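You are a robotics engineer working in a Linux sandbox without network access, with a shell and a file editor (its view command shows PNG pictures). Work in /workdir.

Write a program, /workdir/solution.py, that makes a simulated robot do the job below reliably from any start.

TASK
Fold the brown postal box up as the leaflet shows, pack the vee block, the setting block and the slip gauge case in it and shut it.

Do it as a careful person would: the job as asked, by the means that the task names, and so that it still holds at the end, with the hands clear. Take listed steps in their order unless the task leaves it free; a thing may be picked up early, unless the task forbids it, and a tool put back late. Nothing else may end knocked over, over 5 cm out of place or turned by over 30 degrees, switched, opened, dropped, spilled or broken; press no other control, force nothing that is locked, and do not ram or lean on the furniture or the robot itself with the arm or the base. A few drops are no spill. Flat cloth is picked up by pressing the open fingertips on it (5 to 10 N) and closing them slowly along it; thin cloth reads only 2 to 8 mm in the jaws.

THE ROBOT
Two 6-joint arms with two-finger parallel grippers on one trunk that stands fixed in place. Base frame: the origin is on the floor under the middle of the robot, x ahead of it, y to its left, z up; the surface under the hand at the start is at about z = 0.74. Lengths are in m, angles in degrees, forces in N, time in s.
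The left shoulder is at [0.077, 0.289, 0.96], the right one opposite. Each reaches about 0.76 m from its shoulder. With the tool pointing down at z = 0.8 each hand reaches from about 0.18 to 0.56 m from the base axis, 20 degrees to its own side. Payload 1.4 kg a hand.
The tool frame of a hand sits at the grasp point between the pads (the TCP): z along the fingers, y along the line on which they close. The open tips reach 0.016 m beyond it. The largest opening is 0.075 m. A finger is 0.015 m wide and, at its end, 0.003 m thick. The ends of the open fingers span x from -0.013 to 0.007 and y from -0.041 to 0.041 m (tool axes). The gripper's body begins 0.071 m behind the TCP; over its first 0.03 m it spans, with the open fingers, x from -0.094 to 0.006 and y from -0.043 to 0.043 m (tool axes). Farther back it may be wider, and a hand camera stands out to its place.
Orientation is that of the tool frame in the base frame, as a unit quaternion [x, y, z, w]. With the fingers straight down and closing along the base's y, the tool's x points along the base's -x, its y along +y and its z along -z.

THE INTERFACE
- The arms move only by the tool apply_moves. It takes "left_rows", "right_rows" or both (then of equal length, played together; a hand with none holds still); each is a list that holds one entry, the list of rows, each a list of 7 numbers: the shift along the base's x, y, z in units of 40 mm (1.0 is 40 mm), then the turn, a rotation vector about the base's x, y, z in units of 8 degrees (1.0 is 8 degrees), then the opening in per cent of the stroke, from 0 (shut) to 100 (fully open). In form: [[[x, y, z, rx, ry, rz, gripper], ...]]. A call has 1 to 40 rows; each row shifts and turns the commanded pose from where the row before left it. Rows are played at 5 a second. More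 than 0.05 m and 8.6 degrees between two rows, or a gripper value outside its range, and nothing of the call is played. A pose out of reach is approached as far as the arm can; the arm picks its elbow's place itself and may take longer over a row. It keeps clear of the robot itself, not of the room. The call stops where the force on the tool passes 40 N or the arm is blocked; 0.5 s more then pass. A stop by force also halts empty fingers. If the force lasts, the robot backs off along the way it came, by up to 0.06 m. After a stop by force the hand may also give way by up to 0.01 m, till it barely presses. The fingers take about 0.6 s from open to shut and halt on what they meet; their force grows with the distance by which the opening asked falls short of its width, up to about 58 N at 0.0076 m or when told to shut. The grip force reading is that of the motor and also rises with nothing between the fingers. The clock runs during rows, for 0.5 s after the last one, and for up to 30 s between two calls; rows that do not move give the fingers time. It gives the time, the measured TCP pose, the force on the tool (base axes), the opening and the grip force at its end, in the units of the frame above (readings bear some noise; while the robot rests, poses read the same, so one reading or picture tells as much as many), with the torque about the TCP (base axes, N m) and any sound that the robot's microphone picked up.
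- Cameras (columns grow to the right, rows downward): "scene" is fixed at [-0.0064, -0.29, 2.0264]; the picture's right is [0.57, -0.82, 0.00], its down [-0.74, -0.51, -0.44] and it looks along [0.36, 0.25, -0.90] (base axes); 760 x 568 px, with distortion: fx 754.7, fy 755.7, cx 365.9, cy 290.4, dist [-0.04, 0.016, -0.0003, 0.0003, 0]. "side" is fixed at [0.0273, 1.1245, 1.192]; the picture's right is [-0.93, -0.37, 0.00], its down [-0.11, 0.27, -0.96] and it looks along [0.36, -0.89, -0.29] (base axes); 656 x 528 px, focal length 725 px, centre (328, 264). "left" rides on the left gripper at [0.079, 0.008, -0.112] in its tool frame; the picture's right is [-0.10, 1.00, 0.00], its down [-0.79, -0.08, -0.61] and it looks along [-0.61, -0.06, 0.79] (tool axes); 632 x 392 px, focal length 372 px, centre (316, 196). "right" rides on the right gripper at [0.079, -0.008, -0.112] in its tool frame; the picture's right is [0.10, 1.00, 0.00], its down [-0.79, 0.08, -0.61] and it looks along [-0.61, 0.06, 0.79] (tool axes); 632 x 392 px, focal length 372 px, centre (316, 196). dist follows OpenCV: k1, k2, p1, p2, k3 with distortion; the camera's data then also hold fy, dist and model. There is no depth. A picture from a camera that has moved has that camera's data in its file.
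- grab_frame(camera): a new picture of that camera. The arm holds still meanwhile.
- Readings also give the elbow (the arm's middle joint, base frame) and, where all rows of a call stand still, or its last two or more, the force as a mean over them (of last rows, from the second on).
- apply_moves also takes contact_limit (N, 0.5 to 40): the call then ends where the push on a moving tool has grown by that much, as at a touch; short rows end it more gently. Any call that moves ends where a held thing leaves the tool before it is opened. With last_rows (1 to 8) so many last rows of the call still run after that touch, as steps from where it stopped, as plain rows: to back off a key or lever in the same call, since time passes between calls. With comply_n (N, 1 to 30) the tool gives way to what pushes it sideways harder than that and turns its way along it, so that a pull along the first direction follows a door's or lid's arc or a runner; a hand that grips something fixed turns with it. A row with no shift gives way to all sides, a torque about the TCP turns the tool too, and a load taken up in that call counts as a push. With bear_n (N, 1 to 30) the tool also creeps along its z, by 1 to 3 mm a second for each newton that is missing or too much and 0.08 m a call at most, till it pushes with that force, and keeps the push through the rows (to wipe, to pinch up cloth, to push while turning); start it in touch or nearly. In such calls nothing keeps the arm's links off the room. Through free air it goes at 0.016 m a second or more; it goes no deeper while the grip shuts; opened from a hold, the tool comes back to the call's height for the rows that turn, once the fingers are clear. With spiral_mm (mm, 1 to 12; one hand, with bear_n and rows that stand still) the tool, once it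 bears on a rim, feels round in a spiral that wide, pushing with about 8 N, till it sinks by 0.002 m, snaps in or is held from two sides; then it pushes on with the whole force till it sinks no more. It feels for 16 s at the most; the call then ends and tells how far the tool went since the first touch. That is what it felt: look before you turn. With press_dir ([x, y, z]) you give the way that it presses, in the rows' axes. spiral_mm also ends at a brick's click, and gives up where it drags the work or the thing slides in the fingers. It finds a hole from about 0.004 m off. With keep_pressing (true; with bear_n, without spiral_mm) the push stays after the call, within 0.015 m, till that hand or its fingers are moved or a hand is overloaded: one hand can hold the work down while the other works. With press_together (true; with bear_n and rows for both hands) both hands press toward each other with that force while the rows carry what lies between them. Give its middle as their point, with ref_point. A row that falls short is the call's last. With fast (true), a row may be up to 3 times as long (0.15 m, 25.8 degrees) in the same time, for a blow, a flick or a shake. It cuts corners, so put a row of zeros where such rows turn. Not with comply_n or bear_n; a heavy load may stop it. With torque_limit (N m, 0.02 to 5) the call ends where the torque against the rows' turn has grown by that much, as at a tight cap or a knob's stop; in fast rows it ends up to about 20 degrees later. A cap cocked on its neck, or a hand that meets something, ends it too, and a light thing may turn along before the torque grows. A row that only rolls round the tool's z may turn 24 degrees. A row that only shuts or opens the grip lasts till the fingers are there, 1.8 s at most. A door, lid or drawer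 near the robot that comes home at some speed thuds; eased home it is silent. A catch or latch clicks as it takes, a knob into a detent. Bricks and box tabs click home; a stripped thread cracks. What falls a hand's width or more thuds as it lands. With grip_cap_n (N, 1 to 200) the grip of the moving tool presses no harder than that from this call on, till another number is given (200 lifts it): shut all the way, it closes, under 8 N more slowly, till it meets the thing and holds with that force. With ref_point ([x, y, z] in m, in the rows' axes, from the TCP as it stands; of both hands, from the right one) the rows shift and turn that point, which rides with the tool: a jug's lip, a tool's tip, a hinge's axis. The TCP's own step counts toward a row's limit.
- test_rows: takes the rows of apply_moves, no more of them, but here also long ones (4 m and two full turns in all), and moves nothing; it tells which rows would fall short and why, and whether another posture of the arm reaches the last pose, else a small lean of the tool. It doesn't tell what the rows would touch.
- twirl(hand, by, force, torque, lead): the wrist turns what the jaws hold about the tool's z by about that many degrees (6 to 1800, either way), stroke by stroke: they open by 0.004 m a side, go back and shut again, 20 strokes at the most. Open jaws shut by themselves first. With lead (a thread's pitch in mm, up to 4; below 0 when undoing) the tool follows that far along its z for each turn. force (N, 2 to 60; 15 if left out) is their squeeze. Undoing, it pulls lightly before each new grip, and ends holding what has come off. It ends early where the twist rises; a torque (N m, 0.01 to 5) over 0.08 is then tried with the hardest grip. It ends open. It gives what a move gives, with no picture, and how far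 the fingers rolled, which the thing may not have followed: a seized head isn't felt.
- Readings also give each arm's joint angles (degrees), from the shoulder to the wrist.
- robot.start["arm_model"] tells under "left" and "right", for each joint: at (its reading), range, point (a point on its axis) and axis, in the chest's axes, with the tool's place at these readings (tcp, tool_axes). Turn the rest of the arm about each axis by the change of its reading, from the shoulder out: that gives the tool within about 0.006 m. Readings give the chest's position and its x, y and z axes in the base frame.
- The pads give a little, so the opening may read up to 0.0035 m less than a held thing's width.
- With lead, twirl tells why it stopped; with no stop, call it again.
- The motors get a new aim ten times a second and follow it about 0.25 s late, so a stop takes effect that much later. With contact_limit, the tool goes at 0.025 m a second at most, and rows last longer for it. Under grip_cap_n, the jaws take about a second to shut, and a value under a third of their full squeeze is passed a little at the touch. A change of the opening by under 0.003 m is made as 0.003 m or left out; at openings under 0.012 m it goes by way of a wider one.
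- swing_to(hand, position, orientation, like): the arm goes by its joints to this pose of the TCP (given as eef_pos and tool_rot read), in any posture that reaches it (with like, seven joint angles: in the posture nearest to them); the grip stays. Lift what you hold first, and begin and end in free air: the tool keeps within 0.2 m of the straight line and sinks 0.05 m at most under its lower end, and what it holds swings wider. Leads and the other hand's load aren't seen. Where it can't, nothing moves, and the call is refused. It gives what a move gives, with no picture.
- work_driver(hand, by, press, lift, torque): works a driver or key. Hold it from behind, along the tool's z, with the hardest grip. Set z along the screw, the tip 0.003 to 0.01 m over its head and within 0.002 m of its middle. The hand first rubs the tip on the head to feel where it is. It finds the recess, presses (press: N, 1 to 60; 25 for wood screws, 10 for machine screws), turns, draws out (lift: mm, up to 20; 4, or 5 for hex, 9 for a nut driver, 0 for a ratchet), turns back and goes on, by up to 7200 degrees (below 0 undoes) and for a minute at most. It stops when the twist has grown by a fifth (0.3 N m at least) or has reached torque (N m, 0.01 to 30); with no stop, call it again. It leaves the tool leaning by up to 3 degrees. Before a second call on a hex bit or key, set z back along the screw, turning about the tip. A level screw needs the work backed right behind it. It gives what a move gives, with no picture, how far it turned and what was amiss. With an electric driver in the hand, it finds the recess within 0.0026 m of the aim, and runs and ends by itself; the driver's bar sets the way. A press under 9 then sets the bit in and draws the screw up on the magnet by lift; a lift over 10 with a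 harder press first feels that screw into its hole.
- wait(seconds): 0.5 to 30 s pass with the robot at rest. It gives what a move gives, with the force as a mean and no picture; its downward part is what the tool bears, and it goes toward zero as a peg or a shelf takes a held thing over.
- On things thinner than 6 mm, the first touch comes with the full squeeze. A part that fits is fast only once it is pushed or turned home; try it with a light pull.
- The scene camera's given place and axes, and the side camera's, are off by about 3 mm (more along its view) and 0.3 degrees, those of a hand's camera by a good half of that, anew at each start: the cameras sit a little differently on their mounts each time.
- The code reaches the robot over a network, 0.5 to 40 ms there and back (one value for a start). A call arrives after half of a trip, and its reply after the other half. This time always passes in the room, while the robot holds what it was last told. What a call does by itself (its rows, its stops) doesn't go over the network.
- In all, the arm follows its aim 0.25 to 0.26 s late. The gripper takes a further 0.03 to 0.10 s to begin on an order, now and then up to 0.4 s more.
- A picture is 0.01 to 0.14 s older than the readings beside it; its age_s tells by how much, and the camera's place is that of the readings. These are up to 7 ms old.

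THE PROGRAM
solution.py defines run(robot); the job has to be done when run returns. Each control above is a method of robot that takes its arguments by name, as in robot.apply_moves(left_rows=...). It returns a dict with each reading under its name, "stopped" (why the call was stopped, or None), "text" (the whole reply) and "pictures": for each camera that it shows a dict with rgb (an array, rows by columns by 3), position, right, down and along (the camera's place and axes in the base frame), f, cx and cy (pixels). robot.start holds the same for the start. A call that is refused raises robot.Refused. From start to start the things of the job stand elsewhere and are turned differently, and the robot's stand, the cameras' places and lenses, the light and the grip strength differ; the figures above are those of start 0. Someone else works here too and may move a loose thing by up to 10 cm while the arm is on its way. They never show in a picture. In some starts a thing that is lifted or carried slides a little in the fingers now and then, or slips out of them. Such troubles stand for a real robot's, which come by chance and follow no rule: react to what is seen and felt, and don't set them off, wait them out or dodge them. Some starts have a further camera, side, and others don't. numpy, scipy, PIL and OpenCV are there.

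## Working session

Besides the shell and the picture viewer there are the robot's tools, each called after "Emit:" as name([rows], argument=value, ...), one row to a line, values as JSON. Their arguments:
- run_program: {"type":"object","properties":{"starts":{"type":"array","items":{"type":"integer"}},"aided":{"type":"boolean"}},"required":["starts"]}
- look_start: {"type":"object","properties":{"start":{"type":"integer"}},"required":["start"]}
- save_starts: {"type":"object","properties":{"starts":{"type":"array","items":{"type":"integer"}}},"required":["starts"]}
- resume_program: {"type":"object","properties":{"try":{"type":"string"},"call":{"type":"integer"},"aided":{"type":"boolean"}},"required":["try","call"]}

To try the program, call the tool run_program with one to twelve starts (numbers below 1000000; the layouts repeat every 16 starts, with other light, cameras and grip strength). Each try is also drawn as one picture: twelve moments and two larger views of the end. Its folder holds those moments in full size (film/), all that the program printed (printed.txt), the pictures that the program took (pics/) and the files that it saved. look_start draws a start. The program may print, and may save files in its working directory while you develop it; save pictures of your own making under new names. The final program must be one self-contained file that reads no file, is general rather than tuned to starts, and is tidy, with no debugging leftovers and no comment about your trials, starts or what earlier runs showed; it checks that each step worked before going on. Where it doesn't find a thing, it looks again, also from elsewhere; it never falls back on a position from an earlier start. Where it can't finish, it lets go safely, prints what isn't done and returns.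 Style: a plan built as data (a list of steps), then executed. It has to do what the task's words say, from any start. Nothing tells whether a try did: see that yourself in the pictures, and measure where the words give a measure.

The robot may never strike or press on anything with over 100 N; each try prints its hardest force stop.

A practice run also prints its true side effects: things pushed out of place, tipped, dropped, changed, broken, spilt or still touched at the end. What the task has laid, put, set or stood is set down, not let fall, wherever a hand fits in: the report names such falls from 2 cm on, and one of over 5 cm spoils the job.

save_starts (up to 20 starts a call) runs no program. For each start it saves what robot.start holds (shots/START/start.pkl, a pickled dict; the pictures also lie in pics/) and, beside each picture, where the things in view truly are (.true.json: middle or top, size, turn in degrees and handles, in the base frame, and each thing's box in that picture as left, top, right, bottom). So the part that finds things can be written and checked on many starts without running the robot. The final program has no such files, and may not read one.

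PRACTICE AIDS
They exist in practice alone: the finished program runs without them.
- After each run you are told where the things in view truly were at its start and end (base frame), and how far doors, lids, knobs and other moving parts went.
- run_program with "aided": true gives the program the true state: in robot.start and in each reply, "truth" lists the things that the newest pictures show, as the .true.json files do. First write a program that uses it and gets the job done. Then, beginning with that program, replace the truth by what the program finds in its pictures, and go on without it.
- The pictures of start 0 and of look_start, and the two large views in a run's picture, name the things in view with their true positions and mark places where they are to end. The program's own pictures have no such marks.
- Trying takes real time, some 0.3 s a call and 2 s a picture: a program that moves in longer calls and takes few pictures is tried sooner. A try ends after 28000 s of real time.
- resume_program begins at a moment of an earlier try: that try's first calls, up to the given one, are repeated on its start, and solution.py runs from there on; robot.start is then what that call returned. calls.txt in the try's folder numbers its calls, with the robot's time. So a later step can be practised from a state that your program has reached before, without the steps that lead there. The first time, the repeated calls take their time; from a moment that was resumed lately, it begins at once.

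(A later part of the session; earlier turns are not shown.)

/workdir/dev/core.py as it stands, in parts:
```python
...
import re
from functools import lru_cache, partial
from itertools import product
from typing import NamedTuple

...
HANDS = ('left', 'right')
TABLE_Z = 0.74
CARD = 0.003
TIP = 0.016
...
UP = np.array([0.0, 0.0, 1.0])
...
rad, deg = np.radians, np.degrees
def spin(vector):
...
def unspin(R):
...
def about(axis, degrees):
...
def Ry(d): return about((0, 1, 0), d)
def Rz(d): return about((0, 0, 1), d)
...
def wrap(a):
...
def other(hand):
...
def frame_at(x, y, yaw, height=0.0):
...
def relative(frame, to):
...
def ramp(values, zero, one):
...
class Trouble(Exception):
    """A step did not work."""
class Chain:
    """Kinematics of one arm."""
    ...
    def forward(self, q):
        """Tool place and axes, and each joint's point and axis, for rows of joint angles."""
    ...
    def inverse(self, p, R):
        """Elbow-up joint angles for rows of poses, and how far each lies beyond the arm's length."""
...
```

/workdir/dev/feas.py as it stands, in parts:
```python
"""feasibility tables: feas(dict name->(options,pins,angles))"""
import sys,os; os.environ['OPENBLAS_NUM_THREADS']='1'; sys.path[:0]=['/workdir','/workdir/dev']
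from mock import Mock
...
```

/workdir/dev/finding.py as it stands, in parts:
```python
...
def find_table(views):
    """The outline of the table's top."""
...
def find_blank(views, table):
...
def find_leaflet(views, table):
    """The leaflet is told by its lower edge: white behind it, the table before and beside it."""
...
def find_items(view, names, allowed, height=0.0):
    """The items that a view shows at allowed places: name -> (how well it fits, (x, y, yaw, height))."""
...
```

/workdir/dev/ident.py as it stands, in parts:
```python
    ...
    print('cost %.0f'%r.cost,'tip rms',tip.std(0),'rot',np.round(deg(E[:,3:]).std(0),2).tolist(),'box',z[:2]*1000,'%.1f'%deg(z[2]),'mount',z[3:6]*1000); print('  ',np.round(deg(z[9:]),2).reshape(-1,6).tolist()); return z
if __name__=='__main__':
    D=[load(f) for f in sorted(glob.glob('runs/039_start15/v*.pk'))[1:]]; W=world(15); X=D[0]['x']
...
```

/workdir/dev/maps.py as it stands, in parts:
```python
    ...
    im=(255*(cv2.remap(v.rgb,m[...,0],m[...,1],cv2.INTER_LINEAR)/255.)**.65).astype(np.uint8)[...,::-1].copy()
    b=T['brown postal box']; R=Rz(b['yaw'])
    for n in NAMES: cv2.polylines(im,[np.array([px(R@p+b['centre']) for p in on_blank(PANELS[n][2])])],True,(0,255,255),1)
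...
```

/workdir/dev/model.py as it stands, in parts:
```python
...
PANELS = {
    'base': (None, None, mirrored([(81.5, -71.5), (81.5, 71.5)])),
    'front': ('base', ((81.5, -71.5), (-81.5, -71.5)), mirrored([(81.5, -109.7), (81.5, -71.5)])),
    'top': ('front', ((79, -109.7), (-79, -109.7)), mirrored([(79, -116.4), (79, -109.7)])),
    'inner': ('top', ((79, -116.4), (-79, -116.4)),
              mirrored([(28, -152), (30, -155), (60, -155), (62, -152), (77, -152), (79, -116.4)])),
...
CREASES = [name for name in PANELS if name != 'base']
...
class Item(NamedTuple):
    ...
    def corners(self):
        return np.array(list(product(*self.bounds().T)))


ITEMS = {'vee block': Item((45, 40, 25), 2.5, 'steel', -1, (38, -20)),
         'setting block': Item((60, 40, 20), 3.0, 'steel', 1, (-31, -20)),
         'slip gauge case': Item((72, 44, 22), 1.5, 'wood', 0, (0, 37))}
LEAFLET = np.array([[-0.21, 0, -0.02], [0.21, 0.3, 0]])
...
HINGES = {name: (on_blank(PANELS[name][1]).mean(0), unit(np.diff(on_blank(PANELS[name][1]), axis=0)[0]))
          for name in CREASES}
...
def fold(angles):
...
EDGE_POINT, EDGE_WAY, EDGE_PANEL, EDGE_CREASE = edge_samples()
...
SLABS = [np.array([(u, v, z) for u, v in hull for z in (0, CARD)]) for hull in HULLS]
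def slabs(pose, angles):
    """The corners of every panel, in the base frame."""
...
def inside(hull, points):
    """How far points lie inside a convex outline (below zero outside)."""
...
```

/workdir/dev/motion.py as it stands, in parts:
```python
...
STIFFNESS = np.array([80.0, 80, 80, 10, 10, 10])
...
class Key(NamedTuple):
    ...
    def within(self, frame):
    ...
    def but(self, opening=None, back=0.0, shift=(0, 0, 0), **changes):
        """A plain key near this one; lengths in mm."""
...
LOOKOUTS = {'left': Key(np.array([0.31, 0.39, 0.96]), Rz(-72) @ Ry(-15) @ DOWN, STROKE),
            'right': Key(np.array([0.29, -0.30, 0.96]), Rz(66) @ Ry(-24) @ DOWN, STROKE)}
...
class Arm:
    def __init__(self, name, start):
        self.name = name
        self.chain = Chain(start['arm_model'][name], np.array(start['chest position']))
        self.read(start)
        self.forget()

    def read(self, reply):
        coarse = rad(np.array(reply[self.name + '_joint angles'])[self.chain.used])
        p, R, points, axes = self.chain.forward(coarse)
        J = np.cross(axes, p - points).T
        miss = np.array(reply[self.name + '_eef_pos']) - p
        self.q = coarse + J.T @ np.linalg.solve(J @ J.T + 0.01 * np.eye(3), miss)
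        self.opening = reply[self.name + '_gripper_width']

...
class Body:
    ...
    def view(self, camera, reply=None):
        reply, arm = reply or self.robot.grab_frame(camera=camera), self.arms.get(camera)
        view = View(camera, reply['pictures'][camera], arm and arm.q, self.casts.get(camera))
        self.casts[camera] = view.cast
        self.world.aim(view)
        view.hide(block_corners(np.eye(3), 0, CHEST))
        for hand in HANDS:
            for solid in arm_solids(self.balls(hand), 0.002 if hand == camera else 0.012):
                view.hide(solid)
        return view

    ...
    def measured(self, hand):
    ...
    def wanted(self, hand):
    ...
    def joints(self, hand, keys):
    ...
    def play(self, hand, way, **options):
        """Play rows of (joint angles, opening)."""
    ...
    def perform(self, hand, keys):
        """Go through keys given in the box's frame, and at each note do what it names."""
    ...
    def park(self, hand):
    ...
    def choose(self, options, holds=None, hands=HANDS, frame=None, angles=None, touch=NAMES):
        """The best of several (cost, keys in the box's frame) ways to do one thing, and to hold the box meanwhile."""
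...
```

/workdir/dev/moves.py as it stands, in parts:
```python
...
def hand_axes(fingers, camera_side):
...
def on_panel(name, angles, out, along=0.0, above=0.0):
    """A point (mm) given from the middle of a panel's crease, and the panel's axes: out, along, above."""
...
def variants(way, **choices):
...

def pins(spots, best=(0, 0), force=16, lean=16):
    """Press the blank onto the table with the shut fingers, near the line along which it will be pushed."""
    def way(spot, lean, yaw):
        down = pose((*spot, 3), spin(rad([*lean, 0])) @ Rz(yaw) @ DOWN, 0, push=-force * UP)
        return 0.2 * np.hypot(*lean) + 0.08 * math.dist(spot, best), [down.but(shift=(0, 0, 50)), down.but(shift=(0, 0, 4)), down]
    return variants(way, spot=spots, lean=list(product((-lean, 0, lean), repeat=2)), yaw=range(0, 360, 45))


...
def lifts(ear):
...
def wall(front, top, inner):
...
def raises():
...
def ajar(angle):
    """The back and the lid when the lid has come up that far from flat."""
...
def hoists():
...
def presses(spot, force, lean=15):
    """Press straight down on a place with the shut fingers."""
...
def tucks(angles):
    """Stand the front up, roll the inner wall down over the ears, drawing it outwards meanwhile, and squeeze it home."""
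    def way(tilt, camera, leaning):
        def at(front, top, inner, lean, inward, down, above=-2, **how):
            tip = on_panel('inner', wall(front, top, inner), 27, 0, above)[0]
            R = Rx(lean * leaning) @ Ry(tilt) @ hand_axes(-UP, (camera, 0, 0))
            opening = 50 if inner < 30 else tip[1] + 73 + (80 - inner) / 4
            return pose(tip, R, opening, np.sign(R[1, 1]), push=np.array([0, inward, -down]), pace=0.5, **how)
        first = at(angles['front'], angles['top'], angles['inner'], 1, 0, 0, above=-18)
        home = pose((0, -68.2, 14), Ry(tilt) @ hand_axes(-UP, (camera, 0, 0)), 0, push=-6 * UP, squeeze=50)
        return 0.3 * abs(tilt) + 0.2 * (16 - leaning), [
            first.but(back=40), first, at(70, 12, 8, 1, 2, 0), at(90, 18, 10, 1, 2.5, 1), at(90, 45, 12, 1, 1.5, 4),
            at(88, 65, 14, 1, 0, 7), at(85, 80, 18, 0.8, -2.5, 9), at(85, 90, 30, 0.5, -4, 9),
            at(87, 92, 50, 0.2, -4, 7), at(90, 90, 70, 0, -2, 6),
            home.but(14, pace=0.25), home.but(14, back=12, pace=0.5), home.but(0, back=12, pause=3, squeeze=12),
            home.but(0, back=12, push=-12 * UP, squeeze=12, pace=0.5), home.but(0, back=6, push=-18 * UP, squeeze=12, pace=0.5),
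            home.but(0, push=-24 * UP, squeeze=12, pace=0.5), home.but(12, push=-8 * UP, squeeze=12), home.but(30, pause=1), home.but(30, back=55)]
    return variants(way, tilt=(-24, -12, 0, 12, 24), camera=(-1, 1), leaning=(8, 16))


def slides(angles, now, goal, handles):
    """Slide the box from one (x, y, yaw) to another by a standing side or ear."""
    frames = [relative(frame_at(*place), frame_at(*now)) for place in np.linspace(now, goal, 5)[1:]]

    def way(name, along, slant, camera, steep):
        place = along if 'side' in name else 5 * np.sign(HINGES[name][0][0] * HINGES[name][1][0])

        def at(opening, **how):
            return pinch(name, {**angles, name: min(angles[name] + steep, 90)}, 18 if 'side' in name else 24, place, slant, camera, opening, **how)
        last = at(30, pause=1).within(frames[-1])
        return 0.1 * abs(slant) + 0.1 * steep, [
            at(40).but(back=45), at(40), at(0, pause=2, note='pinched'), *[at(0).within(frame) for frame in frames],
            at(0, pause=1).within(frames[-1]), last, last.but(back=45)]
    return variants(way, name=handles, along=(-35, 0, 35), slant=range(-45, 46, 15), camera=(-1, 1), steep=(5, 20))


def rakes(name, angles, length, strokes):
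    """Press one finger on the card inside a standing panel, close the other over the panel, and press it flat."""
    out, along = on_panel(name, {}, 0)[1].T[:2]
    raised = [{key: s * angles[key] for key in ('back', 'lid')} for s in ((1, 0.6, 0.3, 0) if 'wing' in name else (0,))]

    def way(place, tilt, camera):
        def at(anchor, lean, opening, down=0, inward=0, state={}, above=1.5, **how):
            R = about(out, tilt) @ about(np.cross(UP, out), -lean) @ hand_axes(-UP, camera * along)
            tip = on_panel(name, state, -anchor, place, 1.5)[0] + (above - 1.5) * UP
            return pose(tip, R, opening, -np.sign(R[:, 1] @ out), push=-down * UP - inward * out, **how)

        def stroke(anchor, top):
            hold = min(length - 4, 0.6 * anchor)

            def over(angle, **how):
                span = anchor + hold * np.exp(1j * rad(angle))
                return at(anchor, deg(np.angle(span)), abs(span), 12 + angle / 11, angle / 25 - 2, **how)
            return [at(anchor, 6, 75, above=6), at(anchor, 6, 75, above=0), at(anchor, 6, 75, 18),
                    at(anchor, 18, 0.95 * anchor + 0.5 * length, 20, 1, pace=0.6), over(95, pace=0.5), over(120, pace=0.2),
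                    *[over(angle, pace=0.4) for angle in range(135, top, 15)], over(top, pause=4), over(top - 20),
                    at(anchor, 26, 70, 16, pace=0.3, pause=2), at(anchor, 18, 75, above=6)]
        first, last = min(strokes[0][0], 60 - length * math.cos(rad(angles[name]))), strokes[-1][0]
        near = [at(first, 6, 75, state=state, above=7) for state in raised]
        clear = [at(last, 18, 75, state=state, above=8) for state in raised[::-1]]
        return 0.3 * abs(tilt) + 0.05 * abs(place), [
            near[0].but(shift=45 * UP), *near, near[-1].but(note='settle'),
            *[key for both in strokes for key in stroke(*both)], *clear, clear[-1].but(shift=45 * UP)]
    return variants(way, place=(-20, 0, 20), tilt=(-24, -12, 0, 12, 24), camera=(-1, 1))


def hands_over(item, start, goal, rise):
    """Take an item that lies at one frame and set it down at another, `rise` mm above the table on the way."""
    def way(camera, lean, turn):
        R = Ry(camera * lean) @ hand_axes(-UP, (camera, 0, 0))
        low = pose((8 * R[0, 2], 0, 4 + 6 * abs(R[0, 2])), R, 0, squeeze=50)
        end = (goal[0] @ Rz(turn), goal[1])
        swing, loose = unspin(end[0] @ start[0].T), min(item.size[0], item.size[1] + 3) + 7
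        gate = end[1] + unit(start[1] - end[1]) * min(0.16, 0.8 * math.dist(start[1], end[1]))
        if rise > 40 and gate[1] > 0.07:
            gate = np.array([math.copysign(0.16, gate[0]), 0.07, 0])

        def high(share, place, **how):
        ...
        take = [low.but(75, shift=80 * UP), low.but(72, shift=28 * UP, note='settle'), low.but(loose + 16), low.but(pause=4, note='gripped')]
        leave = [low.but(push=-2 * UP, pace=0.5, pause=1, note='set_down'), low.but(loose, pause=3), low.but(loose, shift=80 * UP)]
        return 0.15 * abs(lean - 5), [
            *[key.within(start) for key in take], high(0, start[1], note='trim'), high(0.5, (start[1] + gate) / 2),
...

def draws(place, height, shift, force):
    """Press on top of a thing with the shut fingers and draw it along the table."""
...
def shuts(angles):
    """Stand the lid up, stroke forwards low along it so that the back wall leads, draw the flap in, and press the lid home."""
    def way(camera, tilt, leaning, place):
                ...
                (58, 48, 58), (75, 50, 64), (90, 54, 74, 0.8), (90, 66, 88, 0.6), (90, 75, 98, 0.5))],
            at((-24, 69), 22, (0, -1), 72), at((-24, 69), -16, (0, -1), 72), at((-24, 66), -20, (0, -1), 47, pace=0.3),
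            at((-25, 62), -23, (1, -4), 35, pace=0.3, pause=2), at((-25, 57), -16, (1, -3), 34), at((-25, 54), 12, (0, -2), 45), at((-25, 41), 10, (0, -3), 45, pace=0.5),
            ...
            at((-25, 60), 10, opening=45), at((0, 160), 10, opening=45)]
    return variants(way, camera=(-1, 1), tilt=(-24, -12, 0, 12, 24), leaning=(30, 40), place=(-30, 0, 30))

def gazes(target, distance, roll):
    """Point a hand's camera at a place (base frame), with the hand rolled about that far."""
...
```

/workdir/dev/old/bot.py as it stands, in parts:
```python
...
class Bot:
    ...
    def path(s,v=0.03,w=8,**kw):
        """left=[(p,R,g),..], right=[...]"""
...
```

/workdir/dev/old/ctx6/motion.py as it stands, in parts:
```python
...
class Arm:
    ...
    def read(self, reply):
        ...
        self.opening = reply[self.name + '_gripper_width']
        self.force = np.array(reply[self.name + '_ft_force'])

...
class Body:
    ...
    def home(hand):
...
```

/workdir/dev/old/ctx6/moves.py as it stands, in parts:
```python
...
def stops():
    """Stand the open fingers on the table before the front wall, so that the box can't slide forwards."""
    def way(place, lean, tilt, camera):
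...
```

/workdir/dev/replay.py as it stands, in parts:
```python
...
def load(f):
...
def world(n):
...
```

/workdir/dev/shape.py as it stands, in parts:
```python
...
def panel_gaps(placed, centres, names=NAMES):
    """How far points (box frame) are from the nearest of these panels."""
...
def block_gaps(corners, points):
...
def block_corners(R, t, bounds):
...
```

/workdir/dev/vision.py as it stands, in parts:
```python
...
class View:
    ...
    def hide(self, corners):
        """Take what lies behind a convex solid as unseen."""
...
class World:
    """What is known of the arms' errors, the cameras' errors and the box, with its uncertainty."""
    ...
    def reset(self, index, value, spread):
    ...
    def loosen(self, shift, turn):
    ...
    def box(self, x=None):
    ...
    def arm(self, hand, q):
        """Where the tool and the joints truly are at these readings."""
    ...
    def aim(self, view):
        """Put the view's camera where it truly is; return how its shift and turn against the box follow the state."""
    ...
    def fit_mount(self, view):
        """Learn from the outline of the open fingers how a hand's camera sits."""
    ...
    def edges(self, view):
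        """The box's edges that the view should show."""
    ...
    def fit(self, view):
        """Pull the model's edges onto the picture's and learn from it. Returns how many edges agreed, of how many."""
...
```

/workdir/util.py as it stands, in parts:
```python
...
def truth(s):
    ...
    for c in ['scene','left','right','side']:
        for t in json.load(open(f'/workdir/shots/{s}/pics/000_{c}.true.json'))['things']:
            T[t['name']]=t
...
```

```bash
cd /workdir; python3 - <<'E'
s=open('dev/moves.py').read()
a=s.index("        home = pose((0, -68.2"); b=s.index("def slides(")
s=s[:a]+'''        home = pose((0, -68.2, 14), Ry(tilt) @ hand_axes(-UP, (camera, 0, 0)), 0, squeeze=12)
        return 0.3 * abs(tilt) + 0.2 * (16 - leaning), [
            first.but(back=40), first, at(70, 12, 8, 1, 2, 0), at(90, 18, 10, 1, 2.5, 1), at(90, 45, 12, 1, 1.5, 4),
            at(88, 65, 14, 1, 0, 7), at(85, 80, 18, 0.8, -2.5, 9), at(85, 90, 30, 0.5, -4, 9, pause=2),
            at(87, 92, 50, 0.2, -4, 7, pause=2), at(90, 90, 70, 0, -2, 6, pause=2),
            home.but(14, pace=0.25, pause=2, squeeze=30), home.but(14, back=12, pace=0.5, squeeze=30), home.but(back=12, pause=5),
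            home.but(back=12, push=-12 * UP, pace=0.5), home.but(push=-22 * UP, pace=0.5, pause=2),
            home.but(12, push=-8 * UP), home.but(30, pause=1), home.but(30, back=55)]
    return variants(way, tilt=(-24, -12, 0, 12, 24), camera=(-1, 1), leaning=(8, 16))


'''+s[b:]
a=s.index("            at((-24, 69), 22"); b=s.index("    return variants(way, camera=(-1, 1), tilt=(-24, -12, 0, 12, 24), leaning=(30")
s=s[:a]+'''            at((-24, 69), 22, (0, -1), 72), at((-24, 69), -16, (0, -1), 72, pause=2), at((-24, 66), -20, (0, -1), 47, pace=0.3, pause=2),
            at((-25, 62), -23, (1, -4), 35, pace=0.3, pause=3), at((-25, 57), -16, (1, -3), 34, pause=2), at((-25, 54), 12, (0, -2), 45, pause=1),
            at((-25, 44), 10, (0, -3), 45, pace=0.5, pause=2), at((-25, 60), 10, opening=45), at((0, 140), 10, opening=45)]
'''+s[b:]
open('dev/moves.py','w').write(s)
E
cat > dev/job.py <<'E'
from moves import *

SPOT = np.array([0.40, 0.07])
SEARCH = [(0.55, -0.2), (0.6, 0.05), (0.4, -0.3), (0.7, -0.3), (0.4, 0.1), (0.45, 0.35)]


class Packer(Body):
    """Keeps track of the box and the items, and brings them where the hands can work on them."""

    def __init__(self, robot):
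        super().__init__(robot)
        self.leaflet, self.places, self.packed, self.ready = None, {}, set(), False

    def pose(self):
        return self.world.x[self.world.at['box']].copy()

    def gaze(self, hand, place, roll=0, distance=0.3):
        here = relative((np.eye(3), np.zeros(3)), self.world.box())
        options = gazes(np.r_[place, TABLE_Z], distance, roll)
        choice = self.choose([(cost, [key.within(here)]) for cost, (key,) in options], hands=[hand])
        if choice.room > 0:
            self.travel(hand, options[choice.index][1][0])
        return self.view(hand)

    def survey(self):
        """Find the table, the leaflet, the blank and the items, and learn the arms' errors from views of the blank."""
        views = [self.view('scene', self.robot.start)] if self.reply is self.robot.start else []
        for hand in sorted(HANDS, key=lambda hand: -abs(self.measured(hand).tip[1])):
            self.park(hand)
        views += [self.view(camera) for camera in ('scene', *HANDS)]
        for view in views[-2:]:
            self.world.fit_mount(view)
        self.map_room(views)
        pose = find_blank(views, self.table)
        if pose is None:
            raise Trouble('the blank is not in sight')
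        self.world.reset(self.world.at['box'], pose, [0.008, 0.008, rad(3)])
        self.world.fit(views[-3])
        for hand in HANDS:
            for roll in (-50, 50, 0):
                views.append(self.gaze(hand, self.pose()[:2], roll))
                self.world.fit(views[-1])
            self.park(hand)
        self.map_room(views)
        self.locate(*ITEMS)
        self.ready = True

    def map_room(self, views):
        for view in views:
            self.world.aim(view)
        self.table = find_table(views)
        self.leaflet = find_leaflet(views, self.table)
        self.avoid(self.places)

    def avoid(self, names):
        """Keep the arms off the leaflet and these items."""
        self.blocks = {name: (*frame_at(*self.places[name]), ITEMS[name].bounds()) for name in names}
        if self.leaflet:
            self.blocks['leaflet'] = self.leaflet

    def spot_items(self, view, names):
        """Note where the view shows these items on the table, and tell which it shows."""
        for solid in slabs(self.pose(), self.world.angles()) + [block_corners(*self.leaflet)] * bool(self.leaflet):
            view.hide(solid)
        found = find_items(view, names, lambda place: inside(self.table, place) > -0.01)
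        self.places.update({name: pose for name, (_, pose) in found.items()})
        return set(found)

    def locate(self, *names):
        loose = [name for name in ITEMS if name not in self.packed]
        seen = self.spot_items(self.view('scene'), loose)
        for place in [self.places[name][:2] for name in names if name in self.places and name not in seen] + SEARCH:
            if seen >= set(names):
                break
            hand = 'left' if place[1] > 0.06 else 'right'
            self.park(other(hand))
            seen |= self.spot_items(self.gaze(hand, place), loose)
        self.avoid(self.places)
        self.park_both()
        if not seen >= set(names):
            raise Trouble(f'the {(set(names) - seen).pop()} is not in sight')

    def park_both(self):
        for hand in HANDS:
            self.park(hand)

    def inspect(self, before, after):
        """Measure the box after work that was to take it from one state to another."""
        raise NotImplementedError

    def sight(self, hand, item=None):
        """Look from close by, and check that the box or the item is still where it was."""
        view = self.view(hand)
        if item is None:
            self.world.loosen(0.001, 0.5)
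            self.world.fit(view)
            return
        was, period = self.places[item], ITEMS[item].period()
        if item not in self.spot_items(view, [name for name in ITEMS if name not in self.packed]):
            raise Trouble(f'the {item} is gone from its place')
        now = self.places[item]
        now[2] -= period * round((now[2] - was[2]) / period)
        if math.dist(now[:2], was[:2]) > 0.02 or abs(now[2] - was[2]) > rad(12):
            raise Trouble(f'the {item} has been moved')

    def work(self, ways, choice, item=None, outcome=None):
        """Hold the box if the choice asks for it, look, and do the thing; `ways` gives the options for the state as known."""
        if choice.room <= 0:
            raise Trouble('the hands have no room')
        hand, idle = choice.hand, other(choice.hand)
        if choice.hold:
            self.travel(idle, choice.hold[0].within(self.world.box()))
            self.perform(idle, choice.hold[1:])
        self.travel(hand, ways()[choice.index][1][0].within(self.world.box()))
        self.sight(hand, item)
        self.perform(hand, ways()[choice.index][1])
        if outcome is not None:
            self.world.x[:len(outcome)] = outcome
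        self.park(hand)
        if choice.hold:
            self.perform(idle, choice.hold[-2::-1])
            self.park(idle)

    def let_go(self):
        """Put down what is held, and take both hands clear."""
        busy = [hand for hand in HANDS if self.arms[hand].key is not LOOKOUTS[hand]]
        for hand in sorted(busy, key=lambda hand: -self.wanted(hand).push[2]):
            with suppress(Trouble):
                if self.laden == hand and self.arms[hand].opening > 0.03:
                    here = self.measured(hand)
                    q = self.joints(hand, [here.but(shift=-depth * UP) for depth in range(0, 70, 4)])[0]
                    self.play(hand, [(angles, 0) for angles in q], contact_limit=8)
            self.laden = None
            with suppress(Trouble):
                here = self.measured(hand).but(min(1000 * self.arms[hand].opening + 14, 75), pause=3)
                self.follow(hand, [here, here.but(back=30, shift=25 * UP)])
            with suppress(Trouble):
                self.park(hand)
        self.park_both()

    def state(self, pose=None, **creases):
        angles = {**self.world.angles(), **creases}
        return np.r_[self.pose() if pose is None else pose, rad([angles[name] for name in CREASES])]

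    def strain(self, poses):
        """How badly places suit the box: by overhang, and by nearness to the leaflet and the chest."""
        def at(points):
            turned = (points[:, 0] + 1j * points[:, 1]) * np.exp(1j * poses[:, 2:])
            return np.stack([turned.real + poses[:, :1], turned.imag + poses[:, 1:2], points[:, 2] + 0 * turned.real], -1)
        corners = at(np.vstack(slabs((0, 0, 0), self.world.angles())))
        base, ears = (inside(self.table, at(SLABS[0] * scale)[..., :2]).min(1) for scale in (1, [1.3, 1.7, 1]))
        cost = 30 * ramp(base, 0.015, -0.07) + 6 * ramp(ears, 0.025, -0.06) + 20 * ramp(block_gaps(CHEST, corners).min(1), 0.005, 0)
        if self.leaflet:
            R, t, bounds = self.leaflet
            gap = block_gaps(bounds, (at(EDGE_POINT[::4] + TABLE_Z * UP) - t) @ R).min(1)
            cost += 3 * ramp(gap, 0.06, 0.025) + 30 * ramp(gap, 0.025, 0)
        return cost

    def station(self, yaws, judge):
        """Bring the box where `judge` finds the hands room, turned near one of these yaws. Returns the choice there."""
        for moves in range(5):
            now, angles = self.pose(), self.world.angles()
            handles = [name for name in ('side-', 'side+') if angles[name] > 40] or [
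                name for name in CREASES if 'ear' in name and angles[name] > 45]
            turn = min((rad(yaw) - wrap(now[2] - rad(45)) - rad(45) for yaw in yaws), key=abs) if handles else 0
            far = abs(turn) > rad(95)
            goal = now[2] + (turn / 2 if far else turn)
            poses = np.vstack([now, list(product(SPOT[0] + np.arange(-4, 9, 2) / 100, SPOT[1] + np.arange(-14, 13, 2) / 100,
                                                 goal + rad(np.arange(-32, 33, 8) if handles else [0])))])
            scale = np.array([0.02, 0.04, rad(7)])
            cost = np.abs((poses - [*SPOT, goal]) / scale).sum(1) + self.strain(poses)
            cost[0] += 99 if far else -3 - 3 * moves
            tried = []
            while len(tried) < 10 and not (tried and tried[-1][0] >= 5):
                i = cost.argmin()
                self.avoid(self.places if i == 0 else ())
                choice = judge(frame_at(*poses[i]))
                tried.append((9 if far else choice.room * (1 if i else 5 if moves else 2), i, choice))
                cost += 4 * np.exp(-np.square((poses - poses[i]) / scale).sum(1) / 3)
                cost[i] = np.inf
            _, i, choice = max(tried)
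            self.avoid(self.places)
            if i == 0:
                return choice
            self.move_box(poses[i], handles)
        raise Trouble('the box finds no place to be worked on')

    def move_box(self, goal, handles):
        now = self.pose()
        sweep = np.linspace(now, goal, 12)
        self.clear(sweep)
        if handles:
            def ways():
                return slides(self.world.angles(), self.pose(), goal, handles)
        else:
            def ways():
                return draws((0, 30), 2, 1000 * relative(frame_at(*goal), self.world.box())[1][:2], 6)
        before, after = self.state(), self.state(goal)
        self.work(ways, self.choose(ways()), outcome=after)
        self.inspect(before, after)

    def distances(self, sweep, points):
        """How far points on the table are from the box at any of these places."""
        placed = fold({**self.world.angles(), **ajar(0)})
        points = np.c_[points, np.full(len(points), TABLE_Z)]
        return np.min([panel_gaps(placed, (points - t) @ R) for R, t in (frame_at(*pose) for pose in sweep)], axis=0)

    def clear(self, sweep):
        """Set aside the items that the box would come near."""
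        for _ in range(8):
            loose = [name for name in ITEMS if name not in self.packed]
            self.locate(*loose)
            gaps = {name: self.distances(sweep, block_corners(*self.blocks[name])[:, :2]).min() for name in loose}
            near = [name for name in loose if gaps[name] < 0.03]
            if not near:
                return
            try:
                self.set_aside(max(near, key=lambda name: -self.places[name][1]), sweep)
            except Trouble:
                self.let_go()
        raise Trouble('the items stay in the way')

    def set_aside(self, name, sweep):
        """Bring an item within easy reach, clear of the box's sweep and of the other items."""
        item, start = ITEMS[name], self.places[name][:2]
        foot = min((arm.chain.foot[:2] for arm in self.arms.values()), key=lambda foot: math.dist(foot, start + [0, -0.1]))
        points = GROUND[::4, 75::4].reshape(-1, 3)[:, :2]
        points = points[(inside(self.table, points) > 0.045) & (np.linalg.norm(points - foot, axis=1) < 0.64)]
        others = np.array([place[:2] for key, place in self.places.items() if key != name])
        between = np.linspace(start + 0 * points, points, 9)[1:]
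        passing = np.linalg.norm(between[..., None, :] - others, axis=-1).min(-1)
        crossing = self.distances([self.pose()], between.reshape(-1, 2)).reshape(passing.shape)
        later = [(*SPOT, yaw) for yaw in rad(np.arange(-60, 31, 15))]
        cost = (6 * ramp(np.linalg.norm(points - foot, axis=1), 0.49, 0.64) + 6 * ramp(inside(self.table, points), 0.075, 0.04)
                + 30 * ramp(self.distances(sweep, points), 0.09, 0) + 12 * ramp(self.distances(later, points), 0.1, 0)
                + 30 * ramp(passing[-1], 0.1, 0.04) + 4 * ramp(passing.min(0), 0.08, 0.05) + 10 * ramp(crossing.min(0), 0.03, 0)
                + np.linalg.norm(points - start, axis=1) / 0.08)
        goal, rise = points[cost.argmin()], 8 if passing.min(0)[cost.argmin()] > 0.078 else 33

        def local(*pose):
            return relative(frame_at(*pose), self.world.box())

        def by_grip():
            return hands_over(item, local(*self.places[name]), local(*goal, math.atan2(*(goal - foot)[::-1])), rise)

        def by_touch():
            here = local(*self.places[name])[1][:2]
            return draws(1000 * here, item.size[2], 1000 * (local(*goal, 0)[1][:2] - here), 13)
        self.avoid(set(self.places) - {name})
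        ways, choice = by_grip, self.choose(by_grip(), touch=())
        if choice.room < 3:
            ways, choice = by_touch, self.choose(by_touch(), touch=())
        self.work(ways, choice, name)


class Survey(NamedTuple):
    what: str
    tries: int = 2

    def done(self, packer):
        return packer.ready

    def do(self, packer):
        packer.survey()


class Fold(NamedTuple):
    """Work on creases: how, with the box turned how, held where, the angles that it leaves, and those that it must."""
    what: str
    ways: Callable
    yaws: tuple
    pin: Callable
    leaves: dict
    needs: Callable
    lying: dict = {}
    tries: int = 4

    def done(self, packer):
        return self.needs(packer.world.angles())

    def do(self, packer):
        def ways():
            return self.ways(packer.world.angles())
        holds = self.pin and self.pin()
        choice = packer.station(self.yaws, lambda frame: packer.choose(ways(), holds, frame=frame, angles=self.lying))
        before, after = packer.state(), packer.state(**self.leaves)
        packer.work(ways, choice, outcome=after)
        packer.inspect(before, after)


class Lock(Fold):
    def done(self, packer):
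        return packer.heard.count('click') >= 2 and super().done(packer)


class Pack(NamedTuple):
    what: str
    name: str
    yaws: tuple
    tries: int = 8

    def done(self, packer):
        return self.name in packer.packed

    def do(self, packer):
        item = ITEMS[self.name]
        if not packer.packed:
            packer.station(self.yaws, lambda frame: packer.choose(shuts(packer.world.angles()), frame=frame, angles=ajar(0)))
        packer.locate(self.name)
        slot = np.eye(3), np.array([*item.slot, 1000 * CARD]) / 1000

        def ways():
            return hands_over(item, relative(frame_at(*packer.places[self.name]), packer.world.box()), slot, 48)
        packer.avoid(set(packer.places) - {self.name})
        choice = packer.choose(ways(), touch=())
        if choice.room < 3:
            return packer.set_aside(self.name, [packer.pose()])
        packer.work(ways, choice, self.name)
        packer.inspect(packer.state(), packer.state())
        packer.check_packed(self.name)


def side_steps(ear):
    side, (u, v) = PANELS[ear][0], np.sign(HINGES[ear][0][:2])
    ears = [name for name in CREASES if PANELS[name][0] == side]
    yaws = (-55, 125)
    return [
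        Fold(f'lift the {ear}', lambda a: lifts(ear), yaws,
             partial(pins, u * np.r_[30, 60, 100], -v * np.r_[20, 55, 95], (97 * u, -50 * v), 20),
             {ear: 66}, lambda a: a[ear] > 45 or a[side] > 35),
        Fold(f'haul the {side} up', partial(hauls, ear), yaws, partial(pins, (0, -40 * u), (-50, 0, 50), (-40 * u, 60 * v), 22),
             {ear: -7, side: 53}, lambda a: a[side] > 35 and a[ear] < 15),
        Fold(f'fold the {side} over', partial(rakes, side, 38, 44, 145), yaws, None, {side: 72}, lambda a: a[side] > 62),
        Fold(f'crease the {side}', partial(rakes, side, 38, 58, 175), yaws, None,
             {side: 89, **dict.fromkeys(ears, -25)}, lambda a: a[side] > 82)]


def ear_step(ear, yaw):
    u, v = np.sign(HINGES[ear][0][:2])
    return Fold(f'turn the {ear} in', partial(crimps, ear), (yaw,), partial(pins, -u * np.r_[0, 25, 50], -v * np.r_[35, 10, -15], (0, 0), 12),
                {ear: 87}, lambda a: a[ear] > 79)


PIN_BACK = partial(pins, (-20, 0, 20), (15, 30, 45), (0, 15), 20)
PIN_FRONT = partial(pins, (-30, 0, 30), (-35, -10), (0, -10), 14)
PLAN = [
    Survey('find the blank and the items'),
    *side_steps('back ear-'),
    *side_steps('front ear+'),
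    ear_step('back ear-', -35),
    ear_step('back ear+', -30),
    ear_step('front ear-', 24),
    ear_step('front ear+', 24),
    Fold('raise the front', lambda a: raises(), (15,), PIN_BACK, wall(47, 3, 0), lambda a: a['front'] > 30),
    Fold('roll the inner wall over', tucks, (15,), PIN_BACK, wall(89, 80, 98), lambda a: a['top'] + a['inner'] > 155, wall(90, 90, 90)),
    Lock('press its tabs home', lambda a: presses((0, -68, 42), 25), (15,), None, {**wall(89, 89, 90), 'side-': 90, 'side+': 90},
         lambda a: a['front'] > 80),
    Fold('raise the back and the lid', lambda a: hoists(), (18,), PIN_FRONT, ajar(47), lambda a: a['back'] + a['lid'] > 30),
    *[Fold(f'turn the {wing} in', partial(rolls, wing), (20,), PIN_FRONT, {wing: 68}, lambda a, wing=wing: a[wing] > 45, ajar(0))
      for wing in ('wing-', 'wing+')],
    Fold('turn the flap in', partial(rolls, 'flap'), (15,), None, {'flap': 70, 'back': 10, 'lid': 19}, lambda a: a['flap'] > 48, ajar(0)),
    *[Fold(f'crease the {wing}', partial(rakes, wing, 30, 43, 175), (15,), None, {wing: 94}, lambda a, wing=wing: a[wing] > 86, ajar(0))
      for wing in ('wing-', 'wing+')],
    *[Pack(f'pack the {name}', name, (-14,)) for name in ITEMS],
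    Fold('shut the lid', shuts, (-14,), None, {'back': 88, 'lid': 93, 'flap': 85}, lambda a: a['back'] > 80 and a['back'] + a['lid'] > 175, ajar(0)),
]


def execute(packer, plan):
    """Do each step until it is seen to be done. Returns the steps that are left."""
    for i, step in enumerate(plan):
        for _ in range(step.tries):
            if step.done(packer):
                break
            try:
                step.do(packer)
            except Trouble as trouble:
                print(f'{step.what}: {trouble}')
                packer.let_go()
                packer.inspect(packer.state(), packer.state(**getattr(step, 'leaves', {})))
        if not step.done(packer):
            return plan[i:]
    return []
E
python3 - <<'E'
s=open('/workdir/dev/core.py').read()
s=s.replace("from functools","from contextlib import suppress\nfrom functools").replace("import NamedTuple","import Callable, NamedTuple"); open('/workdir/dev/core.py','w').write(s)
s=open('/workdir/dev/model.py').read()
s=s.replace('''        return np.array(list(product(*self.bounds().T)))
''','''        return np.array(list(product(*self.bounds().T)))

    def period(self):
        """The turn after which it looks much the same."""
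        return np.pi if self.size[0] > 1.2 * self.size[1] else np.pi / 2
'''); open('/workdir/dev/model.py','w').write(s)
s=open('/workdir/dev/moves.py').read()
s=s.replace("def pins(spots, best=(0, 0), force=16, lean=16):","def pins(us, vs, best, force):").replace("spot=spots, lean=list(product((-lean, 0, lean), repeat=2)), yaw=range(0, 360, 45))","spot=product(us, vs), lean=product((-22, 0, 22), repeat=2), yaw=range(0, 360, 45))")
a=s.index('def rakes('); b=s.index('def hands_over(')
s=s[:a]+'''def rakes(name, length, anchor, top, angles):
    """Press one finger on the card inside a standing panel, and with the other bend the panel over to `top` degrees."""
    out, along = on_panel(name, {}, 0)[1].T[:2]
    raised = [{key: s * angles[key] for key in ('back', 'lid')} for s in ((1, 0.6, 0.3, 0) if 'wing' in name else (0,))]
    hold, first = min(length - 4, 0.6 * anchor), min(anchor, 60 - length * math.cos(rad(angles[name])))

    def way(place, tilt, camera):
        def at(lean, opening, down=0, inward=0, state={}, above=1.5, anchor=anchor, **how):
            R = about(out, tilt) @ about(np.cross(UP, out), -lean) @ hand_axes(-UP, camera * along)
            tip = on_panel(name, state, -anchor, place, 1.5)[0] + (above - 1.5) * UP
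            return pose(tip, R, opening, -np.sign(R[:, 1] @ out), push=-down * UP - inward * out, **how)

        def over(angle, **how):
            span = anchor + hold * np.exp(1j * rad(angle))
            return at(deg(np.angle(span)), abs(span), 12 + angle / 11, angle / 25 - 2, **how)
        near = [at(6, 75, state=state, above=7, anchor=first) for state in raised]
        clear = [at(18, 75, state=state, above=8) for state in raised[::-1]]
        return 0.3 * abs(tilt) + 0.05 * abs(place), [
            near[0].but(shift=45 * UP), *near, near[-1].but(note='settle'), at(6, 75, above=6), at(6, 75, above=0), at(6, 75, 18),
            at(18, 0.95 * anchor + 0.5 * length, 20, 1, pace=0.6), over(95, pace=0.5), over(120, pace=0.2),
            *[over(angle, pace=0.4, pause=1) for angle in range(135, top, 15)], over(top, pause=4), over(top - 20),
            at(26, 70, 16, pace=0.3, pause=2), *clear, clear[-1].but(shift=45 * UP)]
    return variants(way, place=(-20, 0, 20), tilt=(-24, -12, 0, 12, 24), camera=(-1, 1))


'''+s[b:]
open('/workdir/dev/moves.py','w').write(s)
E
cat > dev/xp.py <<'E'
"""development harness: logging subclass of Packer; AIDED uses the truth for the box"""
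from job import *
import job, pickle, time
np.set_printoptions(precision=1,suppress=True,linewidth=200)
TN={'left side':'side-','right side':'side+','left back ear':'back ear-','right back ear':'back ear+','left front ear':'front ear-','right front ear':'front ear+','back wall':'back','front wall':'front','lid':'lid','lid flap':'flap','wall top':'top','inner wall':'inner','left lid wing':'wing-','right lid wing':'wing+'}
SH={'side-':'s-','side+':'s+','front ear-':'fe-','front ear+':'fe+','back ear-':'be-','back ear+':'be+','front':'fr','top':'tp','inner':'in','back':'bk','lid':'lid','flap':'fl','wing-':'w-','wing+':'w+'}
def tangles(T): return {TN[t['name'][17:]]:t['now'] for t in T if t['name'][17:] in TN}
def tthing(T,n='brown postal box'):
    b=[t for t in T if t['name']==n]
    return np.array([*b[0]['centre'][:2],rad(b[0]['yaw']+90*(n=='vee block'))]) if b else None
def ints(a): return '('+','.join('%.0f'%x for x in a).replace('-0,','0,')+')'
def overlay(W,v):
    W.aim(v); pts,px,n,sw,free,idx=W.edges(v); im=(255*(v.rgb[...,::-1]/255.)**.7).astype(np.uint8)
    for (x,y),f in zip(px,free): cv2.circle(im,(int(round(x)),int(round(y))),1,(255,0,0) if f else (0,0,255),-1)
    return im
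def push(arm):
    p,R,points,axes=arm.chain.forward(arm.q)
    return np.linalg.lstsq(np.cross(axes,p+TIP*R[:,2]-points)/STIFFNESS[:,None],arm.goal-arm.q,rcond=None)[0]
LOG=[]
def log(*a):
    with open('log.txt','a') as f: print(*a,file=f)
job.print=log
class X(Packer):
    n=0; mock=False; aided=False; detail=(); step=''; index=0
    def __init__(s,robot):
        super().__init__(robot); s.T={}; s.shown={}; s.t0=time.time(); s.batch=[]; s.peak=0
    def note(s,reply):
        for t in reply.get('truth') or []: s.T[t['name']]=t
    @property
    def truth(s): return list(s.T.values())
    def take(s,reply):
        super().take(reply); s.note(reply); s.peak=max([s.peak]+[np.linalg.norm(reply[h+'_ft_force']) for h in HANDS])
        for l in reply.get('text','').split('\n'):
            if l.strip() and not s.mock and not l.startswith(('left joints','right joints','stops so','left_','right_','t:','chest','truth')): log('  TEXT',l[:200])
    def view(s,c,reply=None):
        reply=reply or s.robot.grab_frame(camera=c); s.note(reply); v=super().view(c,reply); s.n+=1; v.n=s.n
        if not s.mock:
            p=dict(reply['pictures'][c]); p['rgb']=cv2.imencode('.png',p['rgb'])[1]
            pickle.dump(dict(name=c,pic=p,q=v.q,cast=v.cast,clear=np.packbits(v.clear>0),truth=s.truth,x=s.world.x.copy(),P=s.world.P.copy(),step=s.step,t=s.reply['t']),open(f'v{s.n:03d}.pk','wb'))
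        return v
    def true_state(s):
        x=s.state(**tangles(s.truth)); b=tthing(s.truth)
        if b is not None: b[2]=x[2]+wrap(b[2]-x[2]); x[:3]=b
        return x
    def diff(s,a,b,least=1.5):
        Rb=Rz(deg(b[2])); d=a-b
        return 'box%s'%ints([*(Rb.T@[*d[:2],0])[:2]*1000,deg(d[2])]),[k for k in SH if abs(deg(d[3+CREASES.index(k)]))>least]
    def st(s,tag,*hs):
        Rb,tb=s.world.box(); A=tangles(s.truth); ch=[k for k in SH if k in A and abs(A[k]-s.shown.get(k,0))>1.5]; s.shown.update({k:A[k] for k in ch})
        log(tag,*[f"{h[0]} d{ints(Rb.T@(s.measured(h).tip-s.wanted(h).tip)*1000)} F{ints(Rb.T@push(s.arms[h]))} g{s.arms[h].opening*1000:.0f}" for h in hs],s.diff(s.true_state(),s.state())[0],' '.join(f'{SH[k]}={A[k]:.0f}' for k in ch))
    def follow(s,hand,keys):
        if not any(d in s.step for d in s.detail): return super().follow(hand,keys)
        for k in keys: super().follow(hand,[k]); s.st('   '+ints(relative((k.R,k.tip),s.world.box())[1]*1000),hand)
    def travel(s,hand,key):
        a=s.arms[hand]; re0=a.realign
        def re():
            c=a.command[0]; r=re0()
            if r: log('  realign',hand,ints((a.command[0]-c)*1000))
            return r
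        a.realign=re
        try: super().travel(hand,key)
        finally: del a.realign
    def work(s,ways,choice,item=None,outcome=None):
        k=ways()[choice.index][1][1] if choice.index is not None else None
        log('  %s %s%s room %.0f merit %.0f (%s) #%s'%(ways.__qualname__.replace('.<locals>','').replace('Packer.',''),choice.hand,'' if not item else ' '+item,choice.room,choice.merit,choice.why,choice.index),ints([*s.pose()[:2]*1000,deg(s.pose()[2])]))
        super().work(ways,choice,item,outcome)
        if s.mock and item:
            K=ways()[choice.index][1]; F=s.world.box(); a,b=K[1].within(F),K[-1].within(F); t=s.T[item]; dy=deg(unspin(b.R@a.R.T)[2])
            t['centre']=list(b.tip+Rz(dy)@(np.array(t['centre'])-a.tip)); t['yaw']+=dy; log('    ',ints(a.tip[:2]*1000),'->',ints(b.tip[:2]*1000))
    def sight(s,hand,item=None):
        a=relative((np.eye(3),s.measured(hand).tip),s.world.box())[1]; was=s.places.get(item)
        if not s.mock: super().sight(hand,item)
        d=(relative((np.eye(3),s.measured(hand).tip),s.world.box())[1]-a)*1000 if not item else (s.places[item]-was)[:3]*[1000,1000,57]
        if abs(d).max()>2.5: log('    sight v%d corr'%s.n,ints(d))
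    def inspect(s,before,after):
        n=s.n; x,P=s.world.x.copy(),s.world.P.copy()
        if s.mock: s.world.reset(slice(0,17),after,[.001,.001]+[.01]*15); return
        if s.aided:
            for c in ('scene',*HANDS): s.view(c)
            s.world.reset(slice(0,17),s.true_state(),[.001,.001]+[.01]*15)
        else: super().inspect(before,after)
        pickle.dump(dict(views=list(range(n+1,s.n+1)),before=before,after=after,x=x,P=P,table=s.table,leaflet=s.leaflet,chains=s.world.chains,true=s.true_state(),step=s.step,places=s.places),open(f'i{n+1:03d}.pk','wb'))
        t=s.true_state(); e=s.state(); bx,ch=s.diff(t,np.r_[after[:3],before[3:]],3); eb,ec=s.diff(e,t,4); g=lambda x,k:deg(x[3+CREASES.index(k)])
        log('    => i%d'%(n+1),bx,*[f'{SH[k]}={g(t,k):.0f}' for k in ch],'peak %.0f'%s.peak,*([] if s.aided or not s.T else ['| err',eb,*[f'{SH[k]}{g(e,k)-g(t,k):+.0f}' for k in ec]])); s.peak=0
    def spot_items(s,view,names):
        if not s.mock: return super().spot_items(view,names)
        s.places.update({n:np.r_[tthing(s.truth,n),0] for n in names}); return set(names)
    def check_packed(s,name):
        if not (s.aided or s.mock): return super().check_packed(name)
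        p=tthing(s.truth,name); R,t=relative(frame_at(*p),s.world.box()); log('    lies at',ints([*t[:2]*1000,deg(unspin(R)[2])]))
        if np.linalg.norm(t)<.08: s.packed.add(name); s.places[name]=np.r_[p,CARD]
    def save(s):
        if s.mock: return
        pickle.dump({k:v for k,v in s.__dict__.items() if k not in ('robot','reply')},open('state_%02d.pk'%s.index,'wb'))
class Logged:
    def __init__(s,i,step): s.i,s.s=i,step
    def __getattr__(s,k): return getattr(s.s,k)
    def do(s,b):
        first=b.step!=s.what; b.step,b.index=s.what,s.i
        log('%d %s  t=%.1f call=%d real=%.0f'%(s.i,s.what,b.reply['t'],b.robot.count,time.time()-b.t0))
        if first: b.calls=b.robot.count; b.save()
        s.s.do(b)
class Counted:
    def __init__(s,r): s.r=r; s.count=0; s.start=r.start; s.Refused=r.Refused
    def __getattr__(s,k):
        def f(**a): s.count+=1; return getattr(s.r,k)(**a)
        return f
def go(robot,aided=False,resume=None,last=99,detail=(),plan=None):
    if resume:
        S=pickle.load(open('/workdir/shots/15/start.pkl','rb'))
        for k in ('arm_model','chest position'): robot.start.setdefault(k,S[k])
        if 'left_joint angles' not in robot.start: robot.start.update(robot.wait(seconds=.5))
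    b=X(Counted(robot))
    if resume:
        b.__dict__.update(pickle.load(open('/workdir/runs/%s/state_%02d.pk'%resume,'rb'))); b.t0=time.time(); b.robot.count=b.calls+1; b.step=''
    b.aided,b.detail,b.mock=aided,detail,type(robot).__name__=='Mock'
    left=execute(b,[Logged(i,s) for i,s in enumerate(plan or PLAN)][b.index:last+1])
    log('LEFT',[s.what for s in left[:1]],'t=%.0f real=%.0f'%(b.reply['t'],time.time()-b.t0)); print('left:',[s.what for s in left[:1]])
    return b
E
cat > dev/mock.py <<'E'
"""kinematic dry run: python3 dev/mock.py START..."""
import sys,os; os.environ['OPENBLAS_NUM_THREADS']='1'; sys.path[:0]=['/workdir','/workdir/dev']
from util import start,truth
from core import *
import vision,motion,job,xp
cv2.setNumThreads(1)
motion.LAG=motion.LAG*1e-3
vision.World.fit=lambda s,v,*a,**k:(200,200)
vision.World.fit_mount=lambda *a:None
for n in ('pinched','gripped','set_down','trim','feel'): setattr(motion.Body,n,lambda s,h:None)
def survey(s):
    v=s.view('scene',s.robot.start); s.map_room([v]); s.world.reset(slice(0,3),xp.tthing(s.truth),[.001]*3)
    for hand in sorted(HANDS, key=lambda hand: -abs(s.measured(hand).tip[1])): s.park(hand)
    s.view=lambda *a:v; s.locate(*job.ITEMS); s.ready=True
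xp.X.survey=survey
class Mock:
    class Refused(Exception): pass
    def __init__(s,n):
        s.start=start(n); s.T=list(truth(n).values()); s.start['truth']=s.T; s.state=dict(s.start); s.t=0;s.calls=0
        for k,nm in enumerate(job.ITEMS):
            if nm not in truth(n): s.T.append(dict(name=nm,centre=[.42,-.27,.75],yaw=10))
        s.ch={h:Chain(s.start['arm_model'][h],np.array(s.start['chest position'])) for h in HANDS}
        s.pose={h:s.ch[h].forward(s.ch[h].q0)[:2] for h in HANDS}
    def rep(s):
        s.calls+=1
        for h in HANDS:
            q,_=s.ch[h].inverse(*s.pose[h]); j=np.zeros(7); j[s.ch[h].used]=deg(q)
            s.state[h+'_joint angles']=list(j); s.state[h+'_eef_pos']=list(s.pose[h][0])
        s.state['t']=s.t
        return dict(s.state)
    def apply_moves(s,left_rows=None,right_rows=None,**k):
        for h,rows in (('left',left_rows),('right',right_rows)):
            for r in (rows[0] if rows else []):
                p,R=s.pose[h]; s.pose[h]=(p+np.array(r[:3])*.04,spin(rad(np.array(r[3:6])*8))@R); s.state[h+'_gripper_width']=r[6]*.00075
        s.t+=.5+.2*len((left_rows or right_rows)[0])
        return s.rep()
    def wait(s,seconds): s.t+=seconds; return s.rep()
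    def grab_frame(s,camera): return dict(pictures=s.start['pictures'],truth=s.T)
def one(n):
    d=f'/tmp/mock/{n}'; os.makedirs(d,exist_ok=True); os.chdir(d); open('log.txt','w')
    try: xp.go(Mock(n))
    except Exception:
        import traceback; xp.log(traceback.format_exc()[-900:])
    return open('log.txt').read()
if __name__=='__main__':
    from multiprocessing import get_context
    N=list(map(int,sys.argv[1:]))
    with get_context('fork').Pool(2) as p: R=p.map(one,N,1)
    for n,r in zip(N,R):
        if len(N)==1: print(r)
        else: print(n,'moves',r.count('move_box'),'aside',r.count('by_grip'),r.count('by_touch'),'tight',[l.split('room')[1][:25] for l in r.split('\n') if re.search(r'room (-\w+|[0-2]) ',l)],'|',[l for l in r.split('\n') if ': ' in l][:2],r.strip().split('\n')[-1])
E
time python3 dev/mock.py 15
```

```text
left: ['press its tabs home']
0 find the blank and the items  t=0.0 call=0 real=0
1 lift the back ear-  t=4.6 call=2 real=1
  move_box.ways left room 21 merit 116 (joints) #1 (428,8,-45)
  Fold.do.ways left room 16 merit 103 (joints 33) #8 (400,90,-45)
2 haul the side- up  t=45.3 call=15 real=3
  Fold.do.ways left room 15 merit 108 (joints 15) #36 (400,90,-45)
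3 fold the side- over  t=76.4 call=24 real=4
  Fold.do.ways left room 16 merit 116 (joints) #15 (400,90,-45)
4 crease the side-  t=94.3 call=29 real=4
  Fold.do.ways left room 16 merit 116 (joints) #15 (400,90,-45)
5 lift the front ear+  t=116.2 call=34 real=5
  Fold.do.ways right room 19 merit 107 (edge 24) #10 (400,90,-45)
6 haul the side+ up  t=143.9 call=43 real=7
  Fold.do.ways right room 16 merit 110 (table 16) #35 (400,90,-45)
7 fold the side+ over  t=174.0 call=52 real=8
  Fold.do.ways left room 22 merit 116 (chest) #15 (400,90,-45)
8 crease the side+  t=193.3 call=57 real=9
  Fold.do.ways left room 19 merit 116 (chest) #15 (400,90,-45)
9 turn the back ear- in  t=216.4 call=62 real=9
  Fold.do.ways left room 23 merit 111 (box 30) #7 (400,90,-45)
10 turn the back ear+ in  t=240.9 call=69 real=10
  Fold.do.ways left room 14 merit 104 (joints 14) #2 (400,90,-45)
11 turn the front ear- in  t=266.8 call=76 real=11
  move_box.ways left room 24 merit 116 (joints) #14 (400,90,-45)
  Fold.do.ways right room 11 merit 106 (joints 11) #8 (400,110,24)
12 turn the front ear+ in  t=303.1 call=87 real=15
  Fold.do.ways left room 19 merit 105 (box 25) #5 (400,110,24)
13 raise the front  t=328.4 call=94 real=16
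  Fold.do.ways right room 16 merit 103 (joints 29) #34 (400,110,24)
14 roll the inner wall over  t=358.7 call=103 real=19
  Fold.do.ways right room 17 merit 106 (box 28) #5 (400,110,24)
15 press its tabs home  t=395.2 call=112 real=21
  Fold.do.ways left room 17 merit 116 (joints) #9 (400,110,24)
15 press its tabs home  t=408.6 call=116 real=21
  Fold.do.ways left room 17 merit 116 (joints) #9 (400,110,24)
15 press its tabs home  t=422.0 call=120 real=21
  Fold.do.ways left room 17 merit 116 (joints) #9 (400,110,24)
15 press its tabs home  t=435.4 call=124 real=21
  Fold.do.ways left room 17 merit 116 (joints) #9 (400,110,24)
LEFT ['press its tabs home'] t=449 real=21

real	0m21.757s
user	0m19.763s
sys	0m1.704s
```

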